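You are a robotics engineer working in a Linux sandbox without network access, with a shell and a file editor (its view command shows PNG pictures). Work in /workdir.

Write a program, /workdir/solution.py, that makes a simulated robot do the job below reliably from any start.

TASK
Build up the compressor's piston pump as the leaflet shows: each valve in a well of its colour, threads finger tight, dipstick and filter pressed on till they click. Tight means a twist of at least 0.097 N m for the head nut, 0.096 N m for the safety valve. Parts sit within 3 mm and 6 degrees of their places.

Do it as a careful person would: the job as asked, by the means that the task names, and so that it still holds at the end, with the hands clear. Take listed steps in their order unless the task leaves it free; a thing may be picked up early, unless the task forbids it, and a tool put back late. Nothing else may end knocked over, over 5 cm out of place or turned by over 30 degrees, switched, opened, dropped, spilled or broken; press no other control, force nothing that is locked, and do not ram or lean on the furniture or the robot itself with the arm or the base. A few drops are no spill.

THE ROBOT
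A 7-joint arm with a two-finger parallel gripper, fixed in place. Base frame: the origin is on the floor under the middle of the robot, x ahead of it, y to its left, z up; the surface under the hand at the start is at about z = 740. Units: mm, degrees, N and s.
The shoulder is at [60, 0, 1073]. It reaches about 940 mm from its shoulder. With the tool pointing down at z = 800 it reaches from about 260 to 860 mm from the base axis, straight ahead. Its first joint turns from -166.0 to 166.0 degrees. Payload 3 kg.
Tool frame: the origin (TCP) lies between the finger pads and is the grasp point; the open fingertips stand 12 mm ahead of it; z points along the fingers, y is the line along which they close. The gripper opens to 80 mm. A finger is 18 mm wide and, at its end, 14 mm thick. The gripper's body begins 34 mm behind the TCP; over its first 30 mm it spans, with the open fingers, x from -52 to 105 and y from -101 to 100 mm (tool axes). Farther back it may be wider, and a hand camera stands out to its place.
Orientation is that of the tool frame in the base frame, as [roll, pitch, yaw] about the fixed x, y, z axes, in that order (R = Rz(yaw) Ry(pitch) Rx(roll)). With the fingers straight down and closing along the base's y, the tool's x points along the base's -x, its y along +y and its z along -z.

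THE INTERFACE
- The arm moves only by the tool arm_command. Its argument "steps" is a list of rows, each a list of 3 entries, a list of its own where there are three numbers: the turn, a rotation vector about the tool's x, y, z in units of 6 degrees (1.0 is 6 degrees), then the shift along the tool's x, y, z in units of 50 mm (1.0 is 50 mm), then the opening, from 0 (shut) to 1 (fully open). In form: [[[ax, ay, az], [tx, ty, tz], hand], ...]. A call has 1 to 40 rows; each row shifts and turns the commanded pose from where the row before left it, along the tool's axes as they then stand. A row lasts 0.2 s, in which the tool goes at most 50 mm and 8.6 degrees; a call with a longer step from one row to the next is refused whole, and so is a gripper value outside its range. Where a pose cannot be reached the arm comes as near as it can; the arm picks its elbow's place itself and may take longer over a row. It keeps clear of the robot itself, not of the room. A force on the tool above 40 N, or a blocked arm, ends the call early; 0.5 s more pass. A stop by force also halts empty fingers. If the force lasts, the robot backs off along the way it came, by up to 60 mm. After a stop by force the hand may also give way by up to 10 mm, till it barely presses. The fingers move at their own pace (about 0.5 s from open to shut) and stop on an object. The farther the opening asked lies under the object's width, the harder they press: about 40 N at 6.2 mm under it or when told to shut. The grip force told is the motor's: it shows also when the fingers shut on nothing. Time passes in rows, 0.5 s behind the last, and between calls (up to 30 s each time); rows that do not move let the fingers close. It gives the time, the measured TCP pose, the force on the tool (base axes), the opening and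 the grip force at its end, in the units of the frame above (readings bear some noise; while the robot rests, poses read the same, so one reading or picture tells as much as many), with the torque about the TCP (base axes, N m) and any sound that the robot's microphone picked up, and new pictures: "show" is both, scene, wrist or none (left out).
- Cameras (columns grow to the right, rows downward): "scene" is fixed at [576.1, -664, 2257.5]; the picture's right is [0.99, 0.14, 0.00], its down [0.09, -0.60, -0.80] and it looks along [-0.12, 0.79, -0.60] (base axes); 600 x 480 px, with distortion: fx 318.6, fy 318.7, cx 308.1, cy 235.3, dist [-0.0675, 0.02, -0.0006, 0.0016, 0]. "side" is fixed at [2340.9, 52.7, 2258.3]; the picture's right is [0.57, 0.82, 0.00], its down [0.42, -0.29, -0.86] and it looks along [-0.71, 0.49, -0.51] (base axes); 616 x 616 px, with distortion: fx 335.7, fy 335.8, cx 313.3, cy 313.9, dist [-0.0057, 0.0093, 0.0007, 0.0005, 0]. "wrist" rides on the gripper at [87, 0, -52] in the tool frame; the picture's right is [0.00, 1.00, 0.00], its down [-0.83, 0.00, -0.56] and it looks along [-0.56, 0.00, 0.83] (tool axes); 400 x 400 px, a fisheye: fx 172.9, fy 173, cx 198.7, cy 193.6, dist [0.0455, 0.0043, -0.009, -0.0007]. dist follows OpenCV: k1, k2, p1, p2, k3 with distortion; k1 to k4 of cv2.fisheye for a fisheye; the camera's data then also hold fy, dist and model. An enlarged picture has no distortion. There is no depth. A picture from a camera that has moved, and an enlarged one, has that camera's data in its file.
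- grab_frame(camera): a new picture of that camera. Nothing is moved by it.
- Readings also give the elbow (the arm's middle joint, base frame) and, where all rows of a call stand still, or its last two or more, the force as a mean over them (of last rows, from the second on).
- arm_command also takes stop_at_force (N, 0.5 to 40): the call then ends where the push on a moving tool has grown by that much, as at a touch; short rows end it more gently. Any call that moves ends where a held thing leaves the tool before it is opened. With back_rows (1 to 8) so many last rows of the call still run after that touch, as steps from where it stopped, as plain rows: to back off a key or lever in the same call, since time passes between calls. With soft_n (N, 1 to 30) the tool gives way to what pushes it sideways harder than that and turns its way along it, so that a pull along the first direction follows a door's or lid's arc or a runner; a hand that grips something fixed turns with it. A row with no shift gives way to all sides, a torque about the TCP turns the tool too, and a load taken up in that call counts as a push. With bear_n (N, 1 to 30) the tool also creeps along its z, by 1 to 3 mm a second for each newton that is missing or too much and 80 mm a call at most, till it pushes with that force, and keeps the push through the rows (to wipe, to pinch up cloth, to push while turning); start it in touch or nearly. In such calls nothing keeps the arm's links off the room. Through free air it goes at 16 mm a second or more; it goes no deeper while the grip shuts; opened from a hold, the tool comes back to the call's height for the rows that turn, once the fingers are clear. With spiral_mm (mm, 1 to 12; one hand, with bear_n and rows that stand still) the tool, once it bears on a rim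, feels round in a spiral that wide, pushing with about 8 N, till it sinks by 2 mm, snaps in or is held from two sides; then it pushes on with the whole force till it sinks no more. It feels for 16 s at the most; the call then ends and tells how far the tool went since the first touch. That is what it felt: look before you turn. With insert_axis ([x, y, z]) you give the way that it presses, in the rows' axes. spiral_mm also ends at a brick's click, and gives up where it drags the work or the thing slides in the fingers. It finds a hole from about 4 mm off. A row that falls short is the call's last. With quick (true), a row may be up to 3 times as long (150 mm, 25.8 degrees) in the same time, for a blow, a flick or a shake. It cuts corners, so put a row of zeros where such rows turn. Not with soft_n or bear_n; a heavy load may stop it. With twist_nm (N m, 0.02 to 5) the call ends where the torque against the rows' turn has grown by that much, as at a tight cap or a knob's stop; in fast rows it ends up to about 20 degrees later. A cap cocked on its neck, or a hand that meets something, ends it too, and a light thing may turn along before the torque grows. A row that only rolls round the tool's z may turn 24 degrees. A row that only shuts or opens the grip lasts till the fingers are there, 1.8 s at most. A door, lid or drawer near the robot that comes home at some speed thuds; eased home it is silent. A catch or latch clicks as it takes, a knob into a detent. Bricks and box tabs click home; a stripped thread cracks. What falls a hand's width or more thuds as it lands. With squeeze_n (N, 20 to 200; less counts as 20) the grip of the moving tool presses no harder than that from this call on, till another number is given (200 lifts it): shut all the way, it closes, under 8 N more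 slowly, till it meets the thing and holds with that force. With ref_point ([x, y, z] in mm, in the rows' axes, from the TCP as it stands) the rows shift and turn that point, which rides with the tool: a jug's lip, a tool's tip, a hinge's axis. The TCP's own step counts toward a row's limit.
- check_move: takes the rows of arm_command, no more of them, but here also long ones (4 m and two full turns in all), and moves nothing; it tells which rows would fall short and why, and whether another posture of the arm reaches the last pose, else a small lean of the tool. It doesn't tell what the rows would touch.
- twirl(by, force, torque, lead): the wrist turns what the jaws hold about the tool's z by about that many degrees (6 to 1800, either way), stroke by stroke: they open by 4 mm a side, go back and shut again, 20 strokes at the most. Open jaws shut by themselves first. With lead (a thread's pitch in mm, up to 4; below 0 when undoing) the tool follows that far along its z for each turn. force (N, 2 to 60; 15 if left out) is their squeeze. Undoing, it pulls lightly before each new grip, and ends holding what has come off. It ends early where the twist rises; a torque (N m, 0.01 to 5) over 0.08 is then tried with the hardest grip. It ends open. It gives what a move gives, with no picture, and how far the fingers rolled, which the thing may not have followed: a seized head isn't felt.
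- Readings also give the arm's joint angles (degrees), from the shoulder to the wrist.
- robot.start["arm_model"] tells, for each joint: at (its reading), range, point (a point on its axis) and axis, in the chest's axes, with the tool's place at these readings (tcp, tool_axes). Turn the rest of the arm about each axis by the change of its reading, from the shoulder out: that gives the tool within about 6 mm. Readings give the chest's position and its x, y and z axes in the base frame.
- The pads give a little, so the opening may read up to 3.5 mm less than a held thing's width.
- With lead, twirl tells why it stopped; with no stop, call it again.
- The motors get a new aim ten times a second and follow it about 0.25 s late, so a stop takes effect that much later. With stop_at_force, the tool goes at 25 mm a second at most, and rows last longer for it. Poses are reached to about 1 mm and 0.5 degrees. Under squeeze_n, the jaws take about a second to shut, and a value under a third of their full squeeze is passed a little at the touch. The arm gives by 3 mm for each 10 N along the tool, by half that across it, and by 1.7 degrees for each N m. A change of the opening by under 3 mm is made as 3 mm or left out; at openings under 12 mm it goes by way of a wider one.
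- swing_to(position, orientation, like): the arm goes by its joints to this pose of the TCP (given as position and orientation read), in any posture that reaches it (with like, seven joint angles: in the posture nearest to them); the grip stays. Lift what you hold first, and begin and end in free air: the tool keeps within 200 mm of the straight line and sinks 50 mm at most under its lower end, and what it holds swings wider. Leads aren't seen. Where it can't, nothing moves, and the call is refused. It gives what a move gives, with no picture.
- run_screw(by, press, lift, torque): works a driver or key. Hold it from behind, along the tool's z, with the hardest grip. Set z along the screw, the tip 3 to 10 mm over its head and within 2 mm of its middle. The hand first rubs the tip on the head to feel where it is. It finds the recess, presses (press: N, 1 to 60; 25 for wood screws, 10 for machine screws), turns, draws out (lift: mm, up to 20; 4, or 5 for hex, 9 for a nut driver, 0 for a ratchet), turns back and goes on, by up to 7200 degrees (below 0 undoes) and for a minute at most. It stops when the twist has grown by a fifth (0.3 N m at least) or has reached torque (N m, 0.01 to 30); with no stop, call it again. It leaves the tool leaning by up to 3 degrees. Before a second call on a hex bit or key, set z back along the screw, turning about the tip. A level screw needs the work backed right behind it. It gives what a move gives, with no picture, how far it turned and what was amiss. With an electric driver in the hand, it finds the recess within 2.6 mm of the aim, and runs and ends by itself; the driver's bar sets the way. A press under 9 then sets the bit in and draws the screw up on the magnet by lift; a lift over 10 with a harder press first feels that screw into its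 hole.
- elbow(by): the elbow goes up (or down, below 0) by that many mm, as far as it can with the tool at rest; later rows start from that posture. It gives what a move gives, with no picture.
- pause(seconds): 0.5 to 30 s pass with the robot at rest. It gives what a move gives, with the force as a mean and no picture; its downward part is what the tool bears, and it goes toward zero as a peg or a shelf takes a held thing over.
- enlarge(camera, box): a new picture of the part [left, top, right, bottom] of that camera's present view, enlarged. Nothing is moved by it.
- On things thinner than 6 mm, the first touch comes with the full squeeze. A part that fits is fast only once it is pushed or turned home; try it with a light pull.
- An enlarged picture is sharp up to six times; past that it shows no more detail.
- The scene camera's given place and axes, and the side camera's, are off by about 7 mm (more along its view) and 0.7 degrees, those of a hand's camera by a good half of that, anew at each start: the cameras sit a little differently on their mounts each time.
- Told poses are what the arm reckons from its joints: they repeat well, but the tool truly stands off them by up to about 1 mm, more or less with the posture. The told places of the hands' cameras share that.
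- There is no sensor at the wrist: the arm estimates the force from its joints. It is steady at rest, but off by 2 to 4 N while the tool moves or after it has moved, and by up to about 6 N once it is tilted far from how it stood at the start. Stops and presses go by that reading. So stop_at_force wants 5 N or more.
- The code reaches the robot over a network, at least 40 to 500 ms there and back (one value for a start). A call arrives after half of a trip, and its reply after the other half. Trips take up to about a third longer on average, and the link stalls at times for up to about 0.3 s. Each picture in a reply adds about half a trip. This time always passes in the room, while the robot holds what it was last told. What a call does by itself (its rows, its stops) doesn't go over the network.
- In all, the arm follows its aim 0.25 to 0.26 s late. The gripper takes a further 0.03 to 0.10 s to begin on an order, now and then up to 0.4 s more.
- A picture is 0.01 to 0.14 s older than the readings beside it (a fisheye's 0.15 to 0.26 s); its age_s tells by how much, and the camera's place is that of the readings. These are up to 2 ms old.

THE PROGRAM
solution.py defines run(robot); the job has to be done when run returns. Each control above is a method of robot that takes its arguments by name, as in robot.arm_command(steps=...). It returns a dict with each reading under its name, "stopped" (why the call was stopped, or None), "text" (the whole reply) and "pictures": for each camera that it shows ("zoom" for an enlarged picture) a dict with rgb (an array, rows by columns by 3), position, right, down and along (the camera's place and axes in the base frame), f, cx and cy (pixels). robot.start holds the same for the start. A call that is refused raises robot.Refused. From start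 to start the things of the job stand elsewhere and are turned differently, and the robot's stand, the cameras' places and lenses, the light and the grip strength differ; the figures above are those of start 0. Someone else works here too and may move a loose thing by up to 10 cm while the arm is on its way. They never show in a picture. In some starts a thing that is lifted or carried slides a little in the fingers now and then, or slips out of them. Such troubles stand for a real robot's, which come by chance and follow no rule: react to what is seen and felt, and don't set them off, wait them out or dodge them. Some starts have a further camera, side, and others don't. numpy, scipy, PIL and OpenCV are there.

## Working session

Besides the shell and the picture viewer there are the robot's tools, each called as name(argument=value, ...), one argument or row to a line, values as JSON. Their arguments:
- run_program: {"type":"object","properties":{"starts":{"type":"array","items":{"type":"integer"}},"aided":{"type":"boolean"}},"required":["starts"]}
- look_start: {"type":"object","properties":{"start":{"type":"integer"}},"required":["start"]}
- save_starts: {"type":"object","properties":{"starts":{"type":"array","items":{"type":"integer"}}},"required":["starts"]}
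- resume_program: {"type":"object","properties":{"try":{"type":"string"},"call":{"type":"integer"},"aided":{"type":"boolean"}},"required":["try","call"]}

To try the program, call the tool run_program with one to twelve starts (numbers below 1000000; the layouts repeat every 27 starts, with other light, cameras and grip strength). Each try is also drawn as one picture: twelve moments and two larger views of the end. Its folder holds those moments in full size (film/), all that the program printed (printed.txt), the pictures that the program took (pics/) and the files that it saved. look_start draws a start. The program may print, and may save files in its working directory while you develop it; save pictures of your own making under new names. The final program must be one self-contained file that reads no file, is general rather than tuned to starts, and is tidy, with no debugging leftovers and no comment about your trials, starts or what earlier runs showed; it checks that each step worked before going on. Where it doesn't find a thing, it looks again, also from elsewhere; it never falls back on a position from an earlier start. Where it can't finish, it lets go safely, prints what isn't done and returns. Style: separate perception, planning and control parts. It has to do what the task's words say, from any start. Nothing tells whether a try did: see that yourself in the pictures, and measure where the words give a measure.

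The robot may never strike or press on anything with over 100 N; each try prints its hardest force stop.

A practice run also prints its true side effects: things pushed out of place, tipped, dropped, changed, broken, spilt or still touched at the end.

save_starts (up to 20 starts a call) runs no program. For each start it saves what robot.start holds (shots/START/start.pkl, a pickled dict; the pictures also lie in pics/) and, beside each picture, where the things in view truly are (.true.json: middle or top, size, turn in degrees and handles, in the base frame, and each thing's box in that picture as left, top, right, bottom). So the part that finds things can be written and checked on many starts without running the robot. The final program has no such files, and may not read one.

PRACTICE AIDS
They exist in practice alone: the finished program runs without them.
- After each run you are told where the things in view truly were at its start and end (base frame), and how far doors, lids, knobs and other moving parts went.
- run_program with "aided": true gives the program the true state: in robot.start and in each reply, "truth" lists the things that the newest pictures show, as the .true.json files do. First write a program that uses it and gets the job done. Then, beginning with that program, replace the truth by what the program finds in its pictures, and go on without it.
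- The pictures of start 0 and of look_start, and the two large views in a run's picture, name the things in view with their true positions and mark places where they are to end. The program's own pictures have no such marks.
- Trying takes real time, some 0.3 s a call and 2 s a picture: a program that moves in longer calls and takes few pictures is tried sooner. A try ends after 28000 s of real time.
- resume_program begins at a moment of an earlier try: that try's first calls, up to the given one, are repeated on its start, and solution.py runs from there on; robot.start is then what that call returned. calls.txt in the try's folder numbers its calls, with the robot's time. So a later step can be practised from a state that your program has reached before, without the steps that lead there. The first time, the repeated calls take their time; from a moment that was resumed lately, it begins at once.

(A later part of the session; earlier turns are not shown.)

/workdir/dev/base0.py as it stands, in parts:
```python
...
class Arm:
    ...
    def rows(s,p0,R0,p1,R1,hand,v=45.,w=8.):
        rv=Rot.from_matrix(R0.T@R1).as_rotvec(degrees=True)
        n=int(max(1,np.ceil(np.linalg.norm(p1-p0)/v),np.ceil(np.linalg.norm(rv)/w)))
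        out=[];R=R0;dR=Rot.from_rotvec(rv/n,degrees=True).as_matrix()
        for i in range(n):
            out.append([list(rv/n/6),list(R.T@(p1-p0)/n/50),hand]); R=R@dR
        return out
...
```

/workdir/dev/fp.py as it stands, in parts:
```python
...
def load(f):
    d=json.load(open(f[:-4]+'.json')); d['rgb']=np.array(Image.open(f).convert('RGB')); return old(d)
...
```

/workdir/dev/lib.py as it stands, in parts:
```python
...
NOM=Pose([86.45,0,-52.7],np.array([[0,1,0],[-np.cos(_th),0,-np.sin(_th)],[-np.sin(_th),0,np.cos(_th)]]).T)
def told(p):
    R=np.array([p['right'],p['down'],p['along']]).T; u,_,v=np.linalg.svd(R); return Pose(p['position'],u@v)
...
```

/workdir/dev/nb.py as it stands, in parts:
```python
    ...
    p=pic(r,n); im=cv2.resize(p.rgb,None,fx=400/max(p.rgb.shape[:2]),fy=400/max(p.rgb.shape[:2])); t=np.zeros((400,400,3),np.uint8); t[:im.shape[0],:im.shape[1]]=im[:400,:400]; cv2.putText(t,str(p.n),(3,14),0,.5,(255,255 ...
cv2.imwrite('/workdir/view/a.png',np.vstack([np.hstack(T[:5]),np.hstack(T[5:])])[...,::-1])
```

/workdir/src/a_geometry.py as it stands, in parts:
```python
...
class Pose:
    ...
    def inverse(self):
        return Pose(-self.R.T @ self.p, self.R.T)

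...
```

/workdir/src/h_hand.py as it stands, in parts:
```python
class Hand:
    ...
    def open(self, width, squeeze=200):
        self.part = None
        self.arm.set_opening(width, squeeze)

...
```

View /workdir/view/chk071.png

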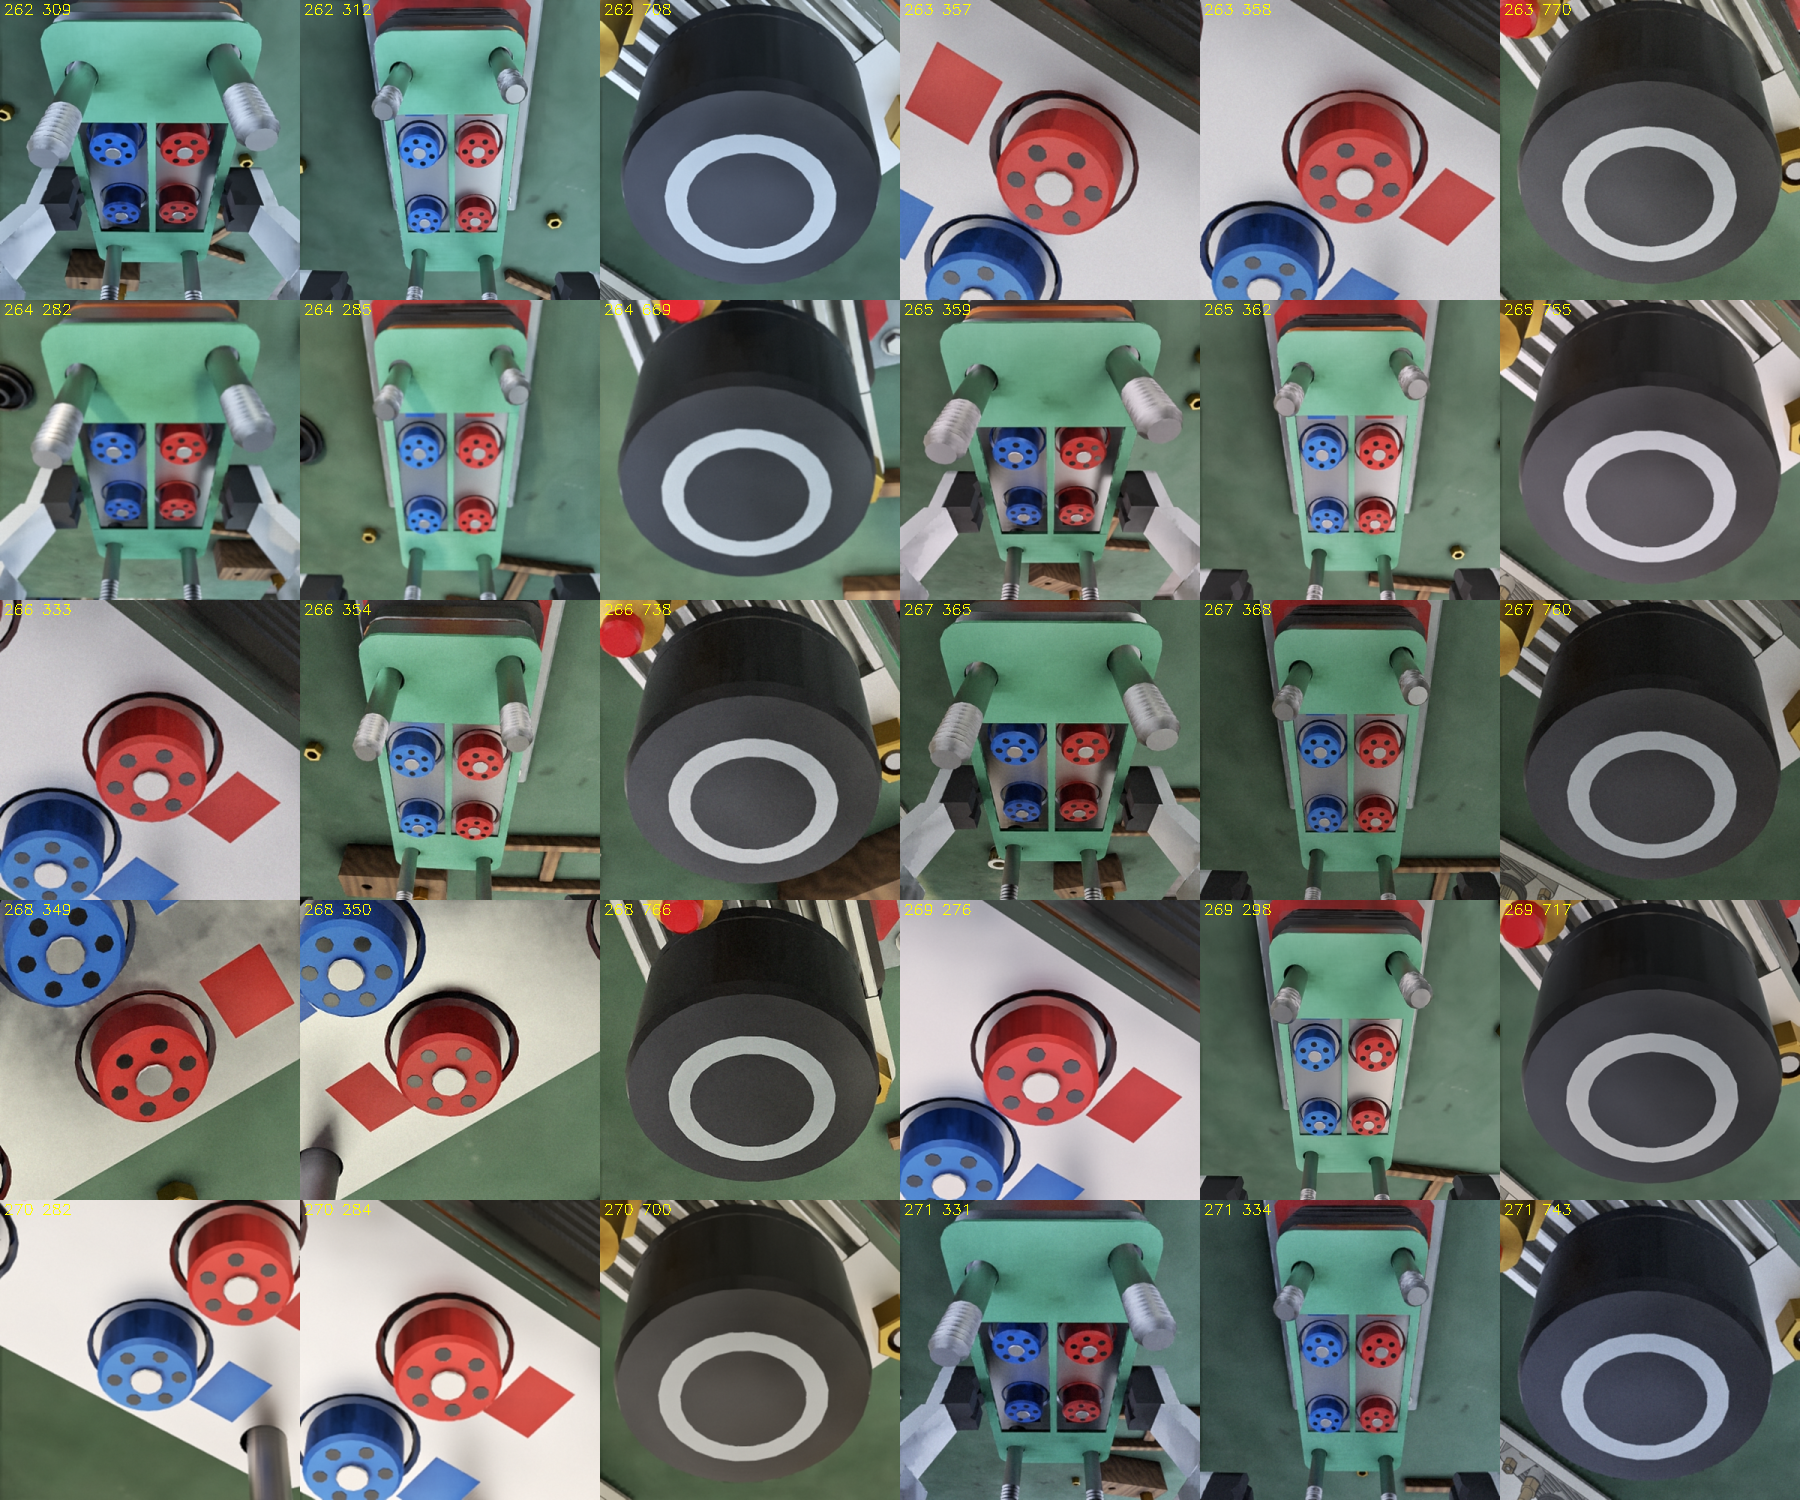

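View /workdir/view/late071.png

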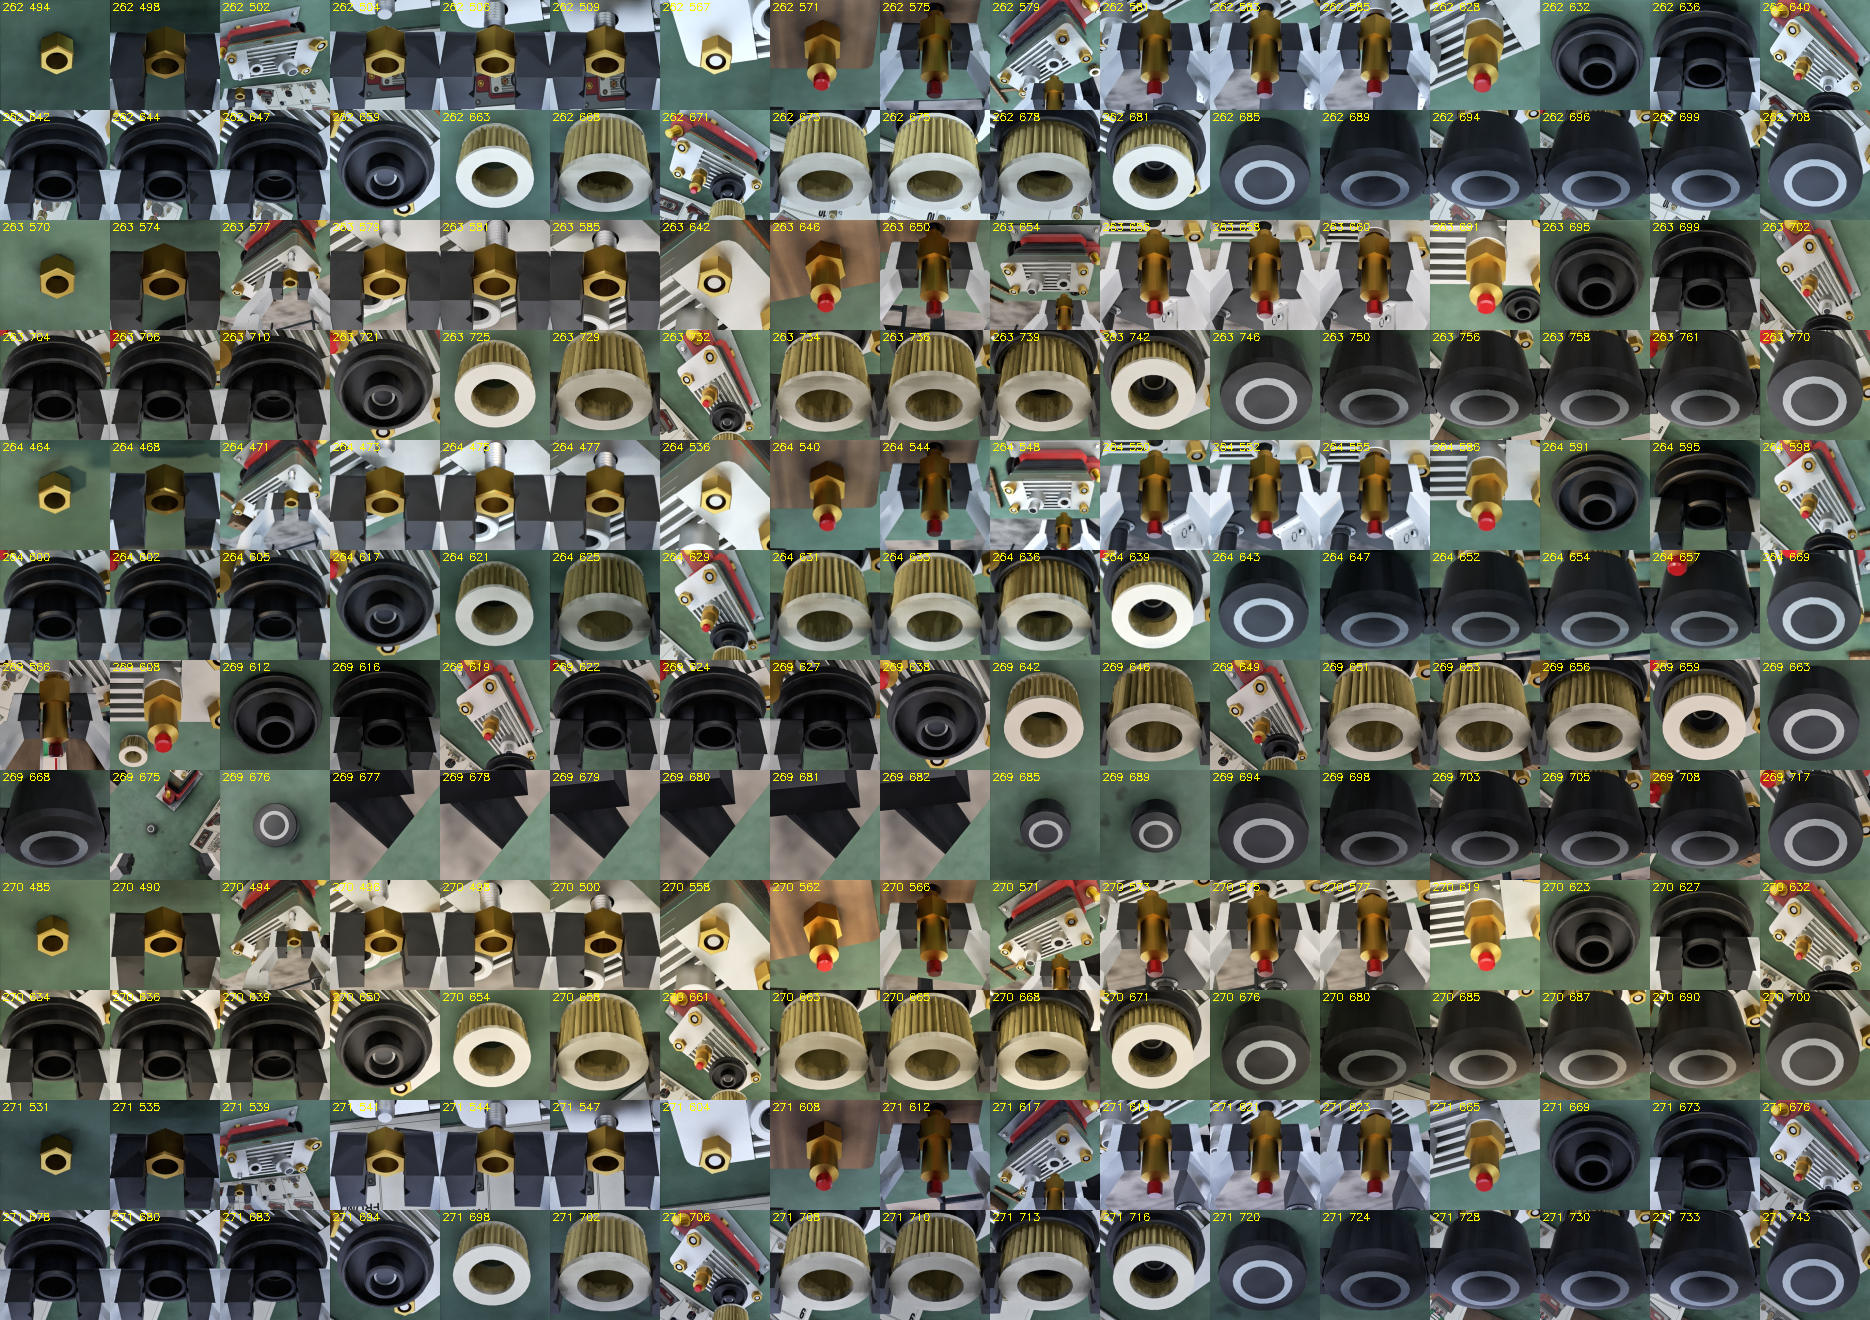

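View /workdir/view/rest263.png

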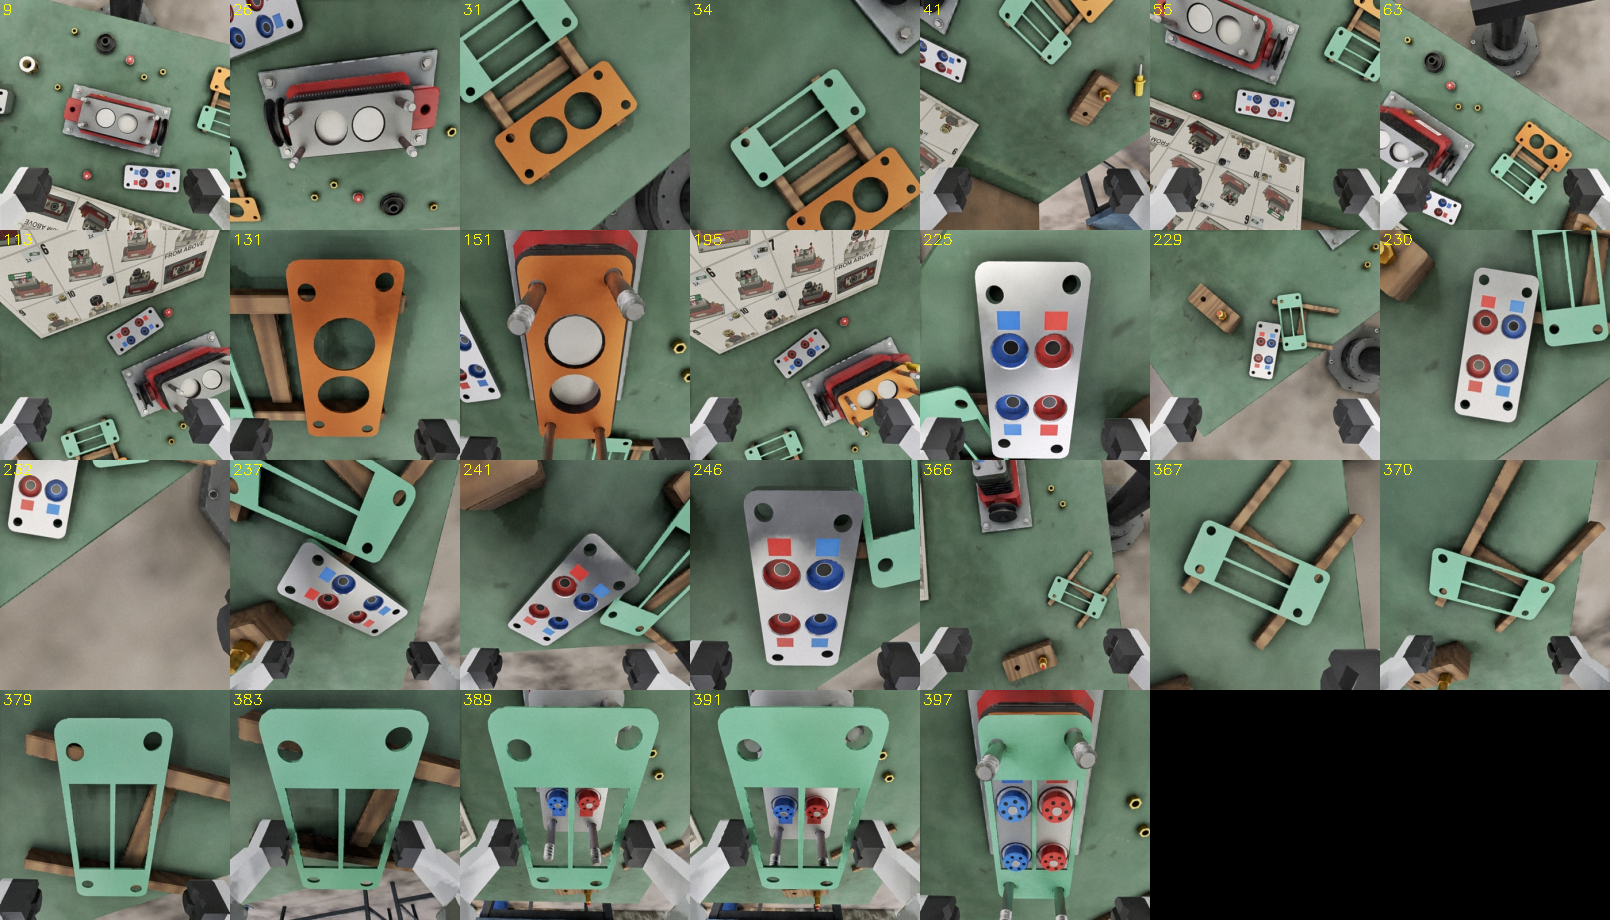

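```bash
cd /workdir/dev; cat > j2.py <<'E'
from lib import *
import json
num=lambda f:int(f.split('/')[-1].split('_')[0])
F=[f for f in sorted(glob.glob('/workdir/runs/071_start263/pics/*_zoom.png'),key=num) if 186<=num(f)<=230]; T=[]
for f in F:
    t=told(json.load(open(f[:-3]+'json')))@NOM.inverse(); print(num(f),t.p.round(),'y axis',t.R[:,1].round(2),'z',t.R[:,2].round(2))
    im=cv2.resize(cv2.imread(f),(300,300),interpolation=cv2.INTER_AREA); cv2.putText(im,'263 %d'%num(f),(2,14),0,.5,(0,255,255),1); T.append(im)
for n in (619,649):
    im=cv2.resize(cv2.imread(f'/workdir/runs/071_start269/pics/{n}_zoom.png'),(300,300)); cv2.putText(im,'269 %d'%n,(2,14),0,.5,(0,255,255),1); T.append(im)
for f in [f for f in sorted(glob.glob('/workdir/runs/071_start269/pics/*_zoom.png'),key=num) if 545<=num(f)<=562]:
    im=cv2.resize(cv2.imread(f),(300,300)); cv2.putText(im,'269 %d'%num(f),(2,14),0,.5,(0,255,255),1); T.append(im)
while len(T)%5: T.append(T[0]*0)
cv2.imwrite('/workdir/view/a.png',np.vstack([np.hstack(T[i:i+5]) for i in range(0,len(T),5)]))
E
python j2.py; sed -n 150,200p ../runs/071_start263/calls.txt | awk '{printf "%s:%s:%s ",$1,$2,substr($4,1,3)}'; echo; grep -h "side effects" -r ../runs/*/printed.txt | head -2
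```

```text
195 [ 354.  625. 1047.] y axis [ 0.31 -0.95  0.  ] z [ 0.53  0.17 -0.83]
196 [ 355.  625. 1047.] y axis [ 0.31 -0.95  0.  ] z [ 0.53  0.17 -0.83]
200 [379. 646. 825.] y axis [-1.   -0.07 -0.  ] z [ 0. -0. -1.]
204 [378. 646. 824.] y axis [ 0.07 -1.    0.  ] z [ 0. -0. -1.]
209 [336. 676. 803.] y axis [-0.56 -0.83 -0.  ] z [ 0.26 -0.17 -0.95]
213 [336. 675. 767.] y axis [-0.57 -0.82 -0.  ] z [ 0.25 -0.17 -0.95]
225 [-44. 662. 803.] y axis [-0.01  1.    0.  ] z [-0.01  0.   -1.  ]
229 [ -80.  651. 1047.] y axis [ 0.16 -0.99 -0.  ] z [ 0.56  0.09 -0.83]
230 [ -80.  651. 1047.] y axis [ 0.16 -0.99 -0.  ] z [ 0.56  0.09 -0.83]
150:272.4:arm 151:272.6:enl 152:304.9:arm 153:306.4:arm 154:310.5:swi 155:313.0:arm 156:317.9:arm 157:319.7:arm 158:323.4:arm 159:325.4:arm 160:327.9:arm 161:329.6:arm 162:334.1:swi 163:334.3:enl 164:334.9:enl 165:339.3:swi 166:348.9:arm 167:349.1:enl 168:351.6:arm 169:354.6:swi 170:364.2:arm 171:364.5:enl 172:390.5:arm 173:392.6:swi 174:395.1:arm 175:395.4:enl 176:399.5:arm 177:401.0:arm 178:402.5:arm 179:402.8:enl 180:423.8:che 181:432.0:arm 182:434.1:arm 183:435.8:arm 184:437.4:arm 185:439.5:arm 186:441.9:arm 187:446.6:swi 188:449.1:arm 189:449.3:enl 190:452.2:arm 191:453.5:arm 192:458.3:swi 193:458.5:enl 194:459.1:enl 195:460.3:enl 196:461.7:enl 197:463.1:enl 198:466.8:swi 199:476.3:arm 200:476.5:enl 
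```

View /workdir/view/a.png

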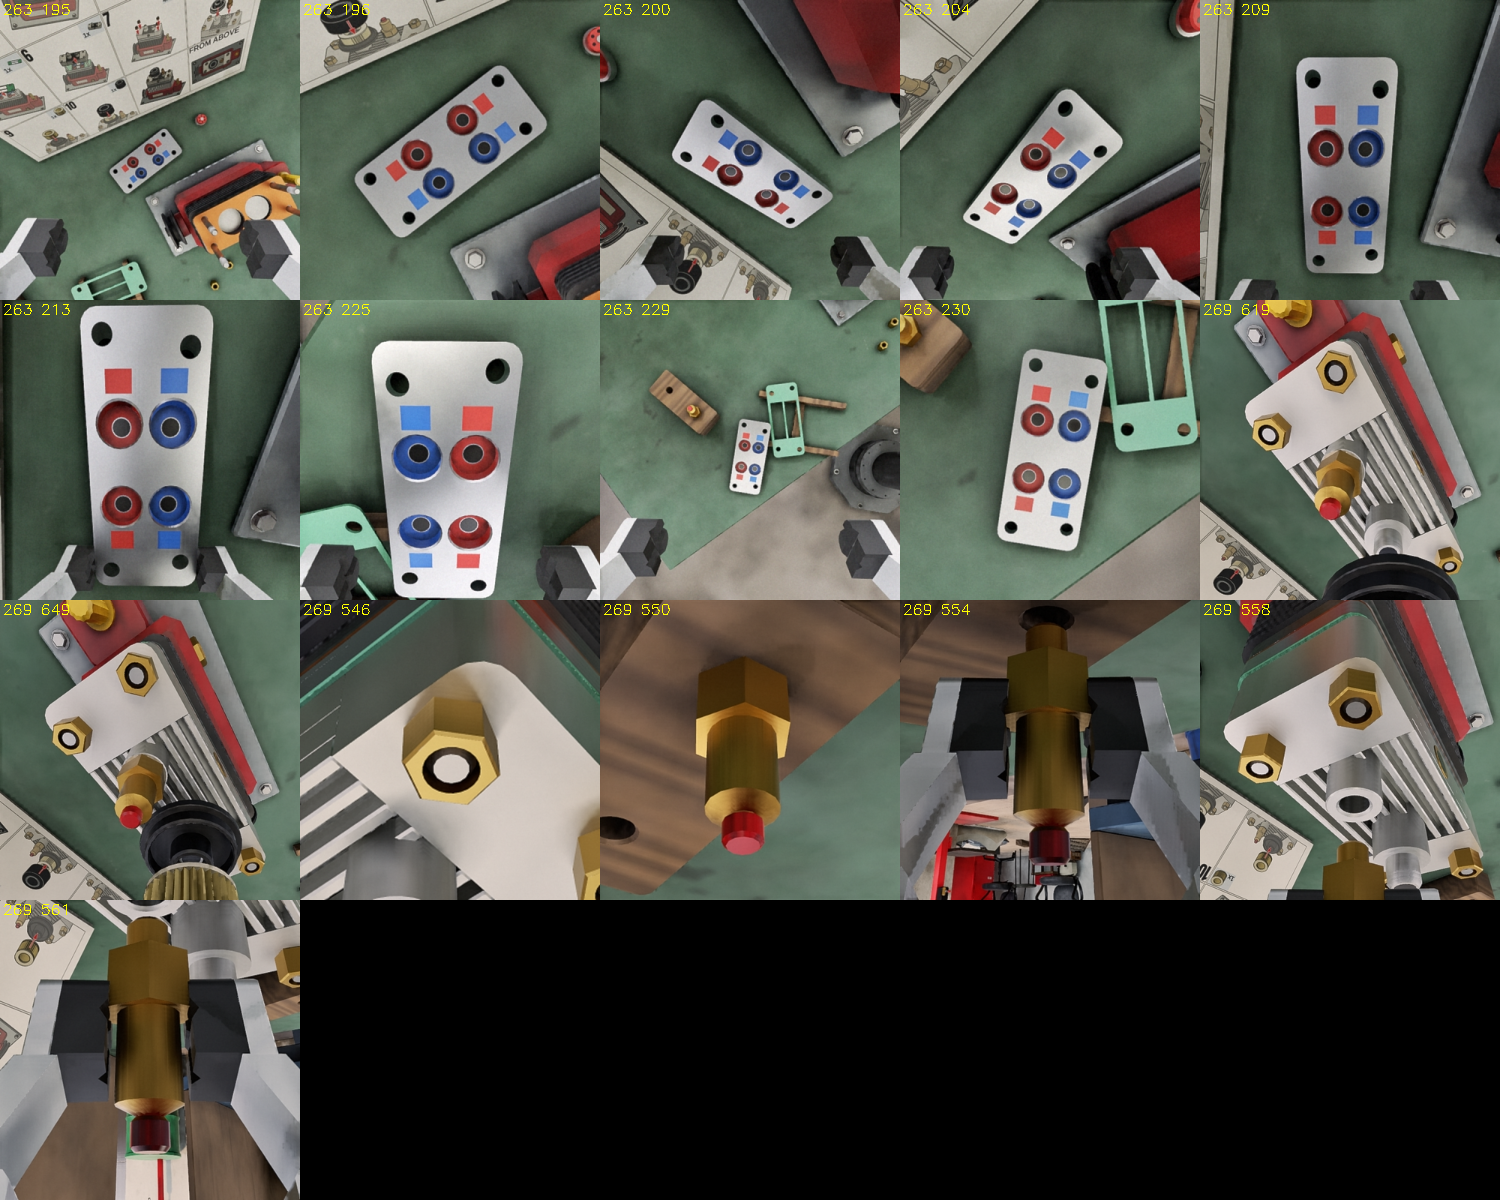

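```bash
cd /workdir; python - <<'E'
import glob,cv2,numpy as np
num=lambda f:int(f.split('/')[-1].split('_')[0]); rows=[]
for s in (262,263,264,269,270,271):
    F=sorted(glob.glob(f'/workdir/runs/071_start{s}/pics/*_zoom.png'),key=num); T=[]
    for a,b in zip(F,F[1:]):
        if num(b)-num(a)>30:
            im=cv2.resize(cv2.imread(b),(190,190),interpolation=cv2.INTER_AREA); cv2.putText(im,f'{s} {num(b)}',(2,14),0,.5,(255,0,0),1); T.append(im)
    print(s,len(T)); rows.append(np.hstack((T+[T[0]*0]*6)[:6]))
cv2.imwrite('/workdir/view/nuts071.png',np.vstack(rows))
E
cat > solution.py <<'E'
def run(robot):
    print(robot.start['text'])
    for camera in ('wrist', 'scene'):
        reply = robot.grab_frame(camera=camera)
        print([t for t in reply.get('truth') or [] if t['name'] in ('valve plate', 'gasket rest', 'head gasket')])
E
```

```text
262 4
263 3
264 4
269 4
270 4
271 3
```

resume_program(
  try="071_start263",
  call=181,
  aided=true,
)

```text
start 263: the program ran to its end; ended at 433 s after 2 calls; force stops 0; side effects: twin plate is still touched; picture: runs/072_start263/film.png
truly, at the start (base frame, mm): copper gasket middle [63.0, 574.0, 755.0], turned -49.0 degrees; valve plate middle [352.0, 658.0, 745.0], turned 145.0 degrees; delivery valve middle [251.0, 386.0, 747.0], turned 107.0 degrees; delivery valve middle [483.0, 572.0, 747.0], turned -151.0 degrees; intake valve middle [576.0, 66.0, 747.0], turned 123.0 degrees; intake valve middle [640.0, 381.0, 747.0], turned -53.0 degrees; head gasket middle [135.0, 637.0, 755.0], turned -49.0 degrees; cylinder head middle [602.0, 282.0, 767.0], turned 138.0 degrees; pleated element middle [466.0, 273.0, 751.0], turned 33.0 degrees; head nut middle [198.0, 452.0, 745.0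], turned 117.0 degrees; head nut middle [243.0, 439.0, 745.0], turned 56.0 degrees; head nut middle [330.0, 256.0, 745.0], turned -5.0 degrees; pump dipstick middle [-74.0, 762.0, 750.0], turned 169.0 degrees; safety valve middle [16.0, 764.0, 793.0], turned -31.0 degrees; filter base middle [280.0, 320.0, 749.0], turned -83.0 degrees; filter cover middle [647.0, 143.0, 754.0], turned 152.0 degrees
truly, at the end (base frame, mm): copper gasket middle [354.0, 495.0, 853.0], turned -45.0 degrees; valve plate middle [-45.0, 661.0, 767.0], turned 180.0 degrees; delivery valve middle [251.0, 386.0, 747.0], turned 107.0 degrees; intake valve middle [576.0, 66.0, 747.0], turned 123.0 degrees; intake valve middle [640.0, 381.0, 747.0], turned -53.0 degrees; head gasket middle [33.0, 609.0, 755.0], turned 16.0 degrees; cylinder head middle [602.0, 282.0, 767.0], turned 138.0 degrees; pleated element middle [466.0, 273.0, 751.0], turned 33.0 degrees; pump dipstick middle [422.0, 426.0, 798.0], turned -72.0 degrees; safety valve middle [16.0, 764.0, 793.0], turned -31.0 degrees; filter base middle [280.0, 320.0, 749.0], turned -83.0 degrees; filter cover middle [647.0, 143.0, 754.0], turned 152.0 degrees; gasket rest middle [31.0, 583.0, 747.0], turned 1.0 degrees; drilled block middle [32.0, 789.0, 760.0], turned -31.0 degrees
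clock: 432.0
position: [-97.2, 661.1, 790.0]
orientation: [179.8, -22.9, -0.1]
ft_force: [0.3, -2.2, -0.1]
mean force: [0.2, -1.86, -0.66]
ft_torque: [0.27, -0.13, 0.12]
opening: 55.9
finger_force: 33.1
joint angles: [100.7, 49.6, 9.1, 85.9, -34.7, 57.6, -50.5]
elbow: [-7.0, 286.1, 1215.9]
joints allow a turn about the tool's z of: [120.0, -170.0]
chest position: [0.0, -0.1, 1073.1]
chest axes: [[1.0, 0.0, 0.0], [0.0, 1.0, 0.0], [0.0, 0.0, 1.0]]
[{'name': 'valve plate', 'centre': [-45.0, 661.0, 767.0], 'size': [132.0, 56.0, 10.0], 'yaw': 180.0, 'tilt': 13, 'foot_top_z': [748.0, 787.0]}, {'name': 'head gasket', 'centre': [33.0, 609.0, 755.0], 'size': [132.0, 56.0, 2.0], 'yaw': 16.0, 'tilt': 0, 'foot_top_z': [754.0, 756.0]}, {'name': 'gasket rest', 'centre': [31.0, 583.0, 747.0], 'size': [98.0, 160.0, 14.0], 'yaw': 1.0, 'tilt': 0, 'foot_top_z': [740.0, 754.0]}]
[{'name': 'valve plate', 'centre': [-45.0, 661.0, 767.0], 'size': [132.0, 56.0, 10.0], 'yaw': 180.0, 'tilt': 13, 'foot_top_z': [748.0, 787.0]}, {'name': 'head gasket', 'centre': [33.0, 609.0, 755.0], 'size': [132.0, 56.0, 2.0], 'yaw': 16.0, 'tilt': 0, 'foot_top_z': [754.0, 756.0]}, {'name': 'gasket rest', 'centre': [31.0, 583.0, 747.0], 'size': [98.0, 160.0, 14.0], 'yaw': 1.0, 'tilt': 0, 'foot_top_z': [740.0, 754.0]}]
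```

```bash
cd /workdir; cp final_v6.py solution.py; md5sum solution.py runs/071_start262/solution.py; ls runs/072_start263/pics | tail
```

```text
2da269e867f33562d8423cdbafece0b8  solution.py
2da269e867f33562d8423cdbafece0b8  runs/071_start262/solution.py
218_wrist.json
218_wrist.png
219_scene.json
219_scene.png
```

View /workdir/view/nuts071.png

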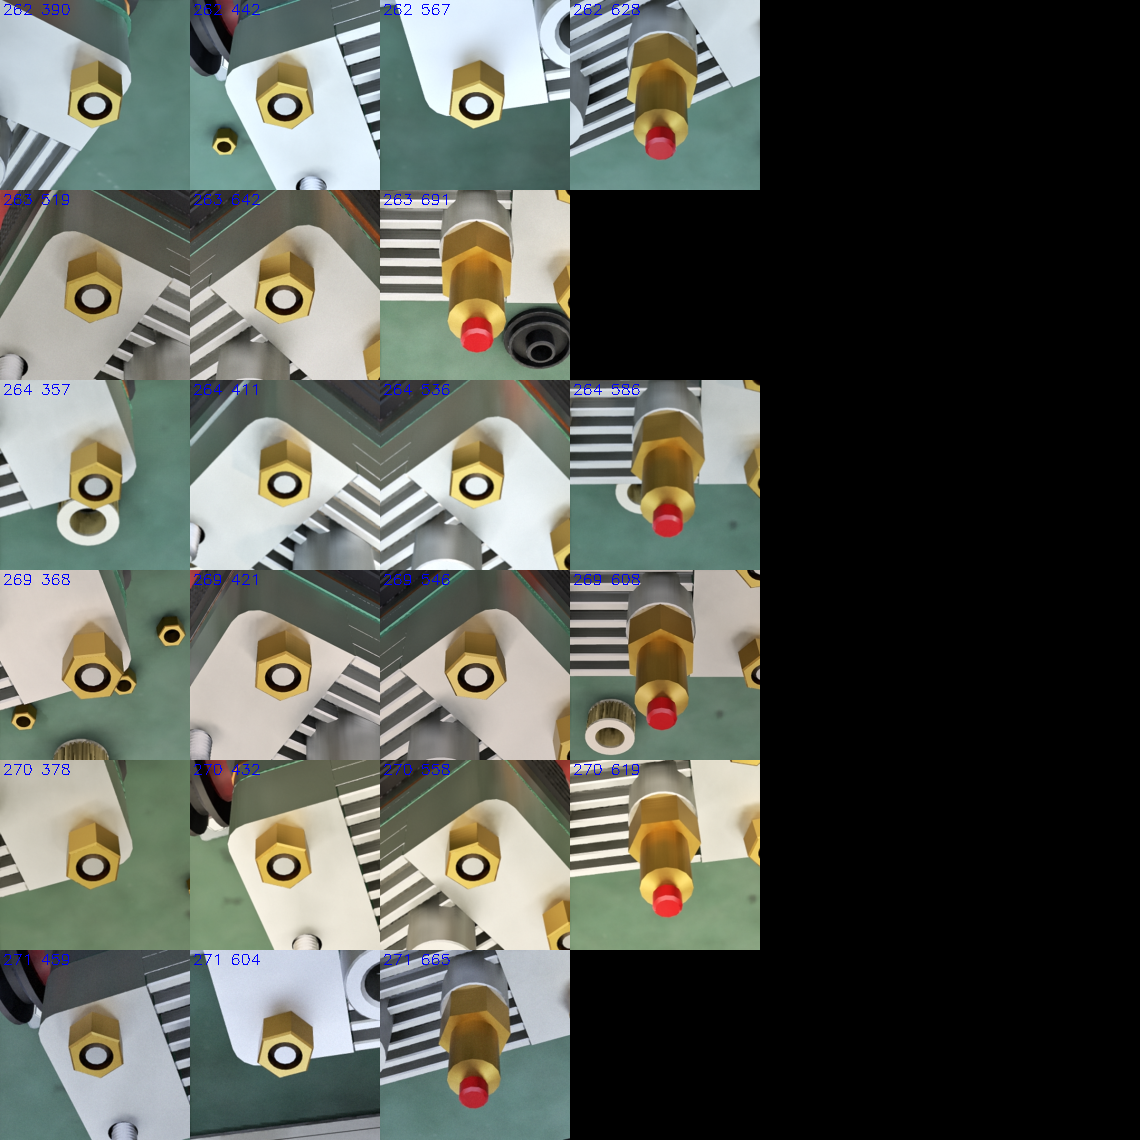

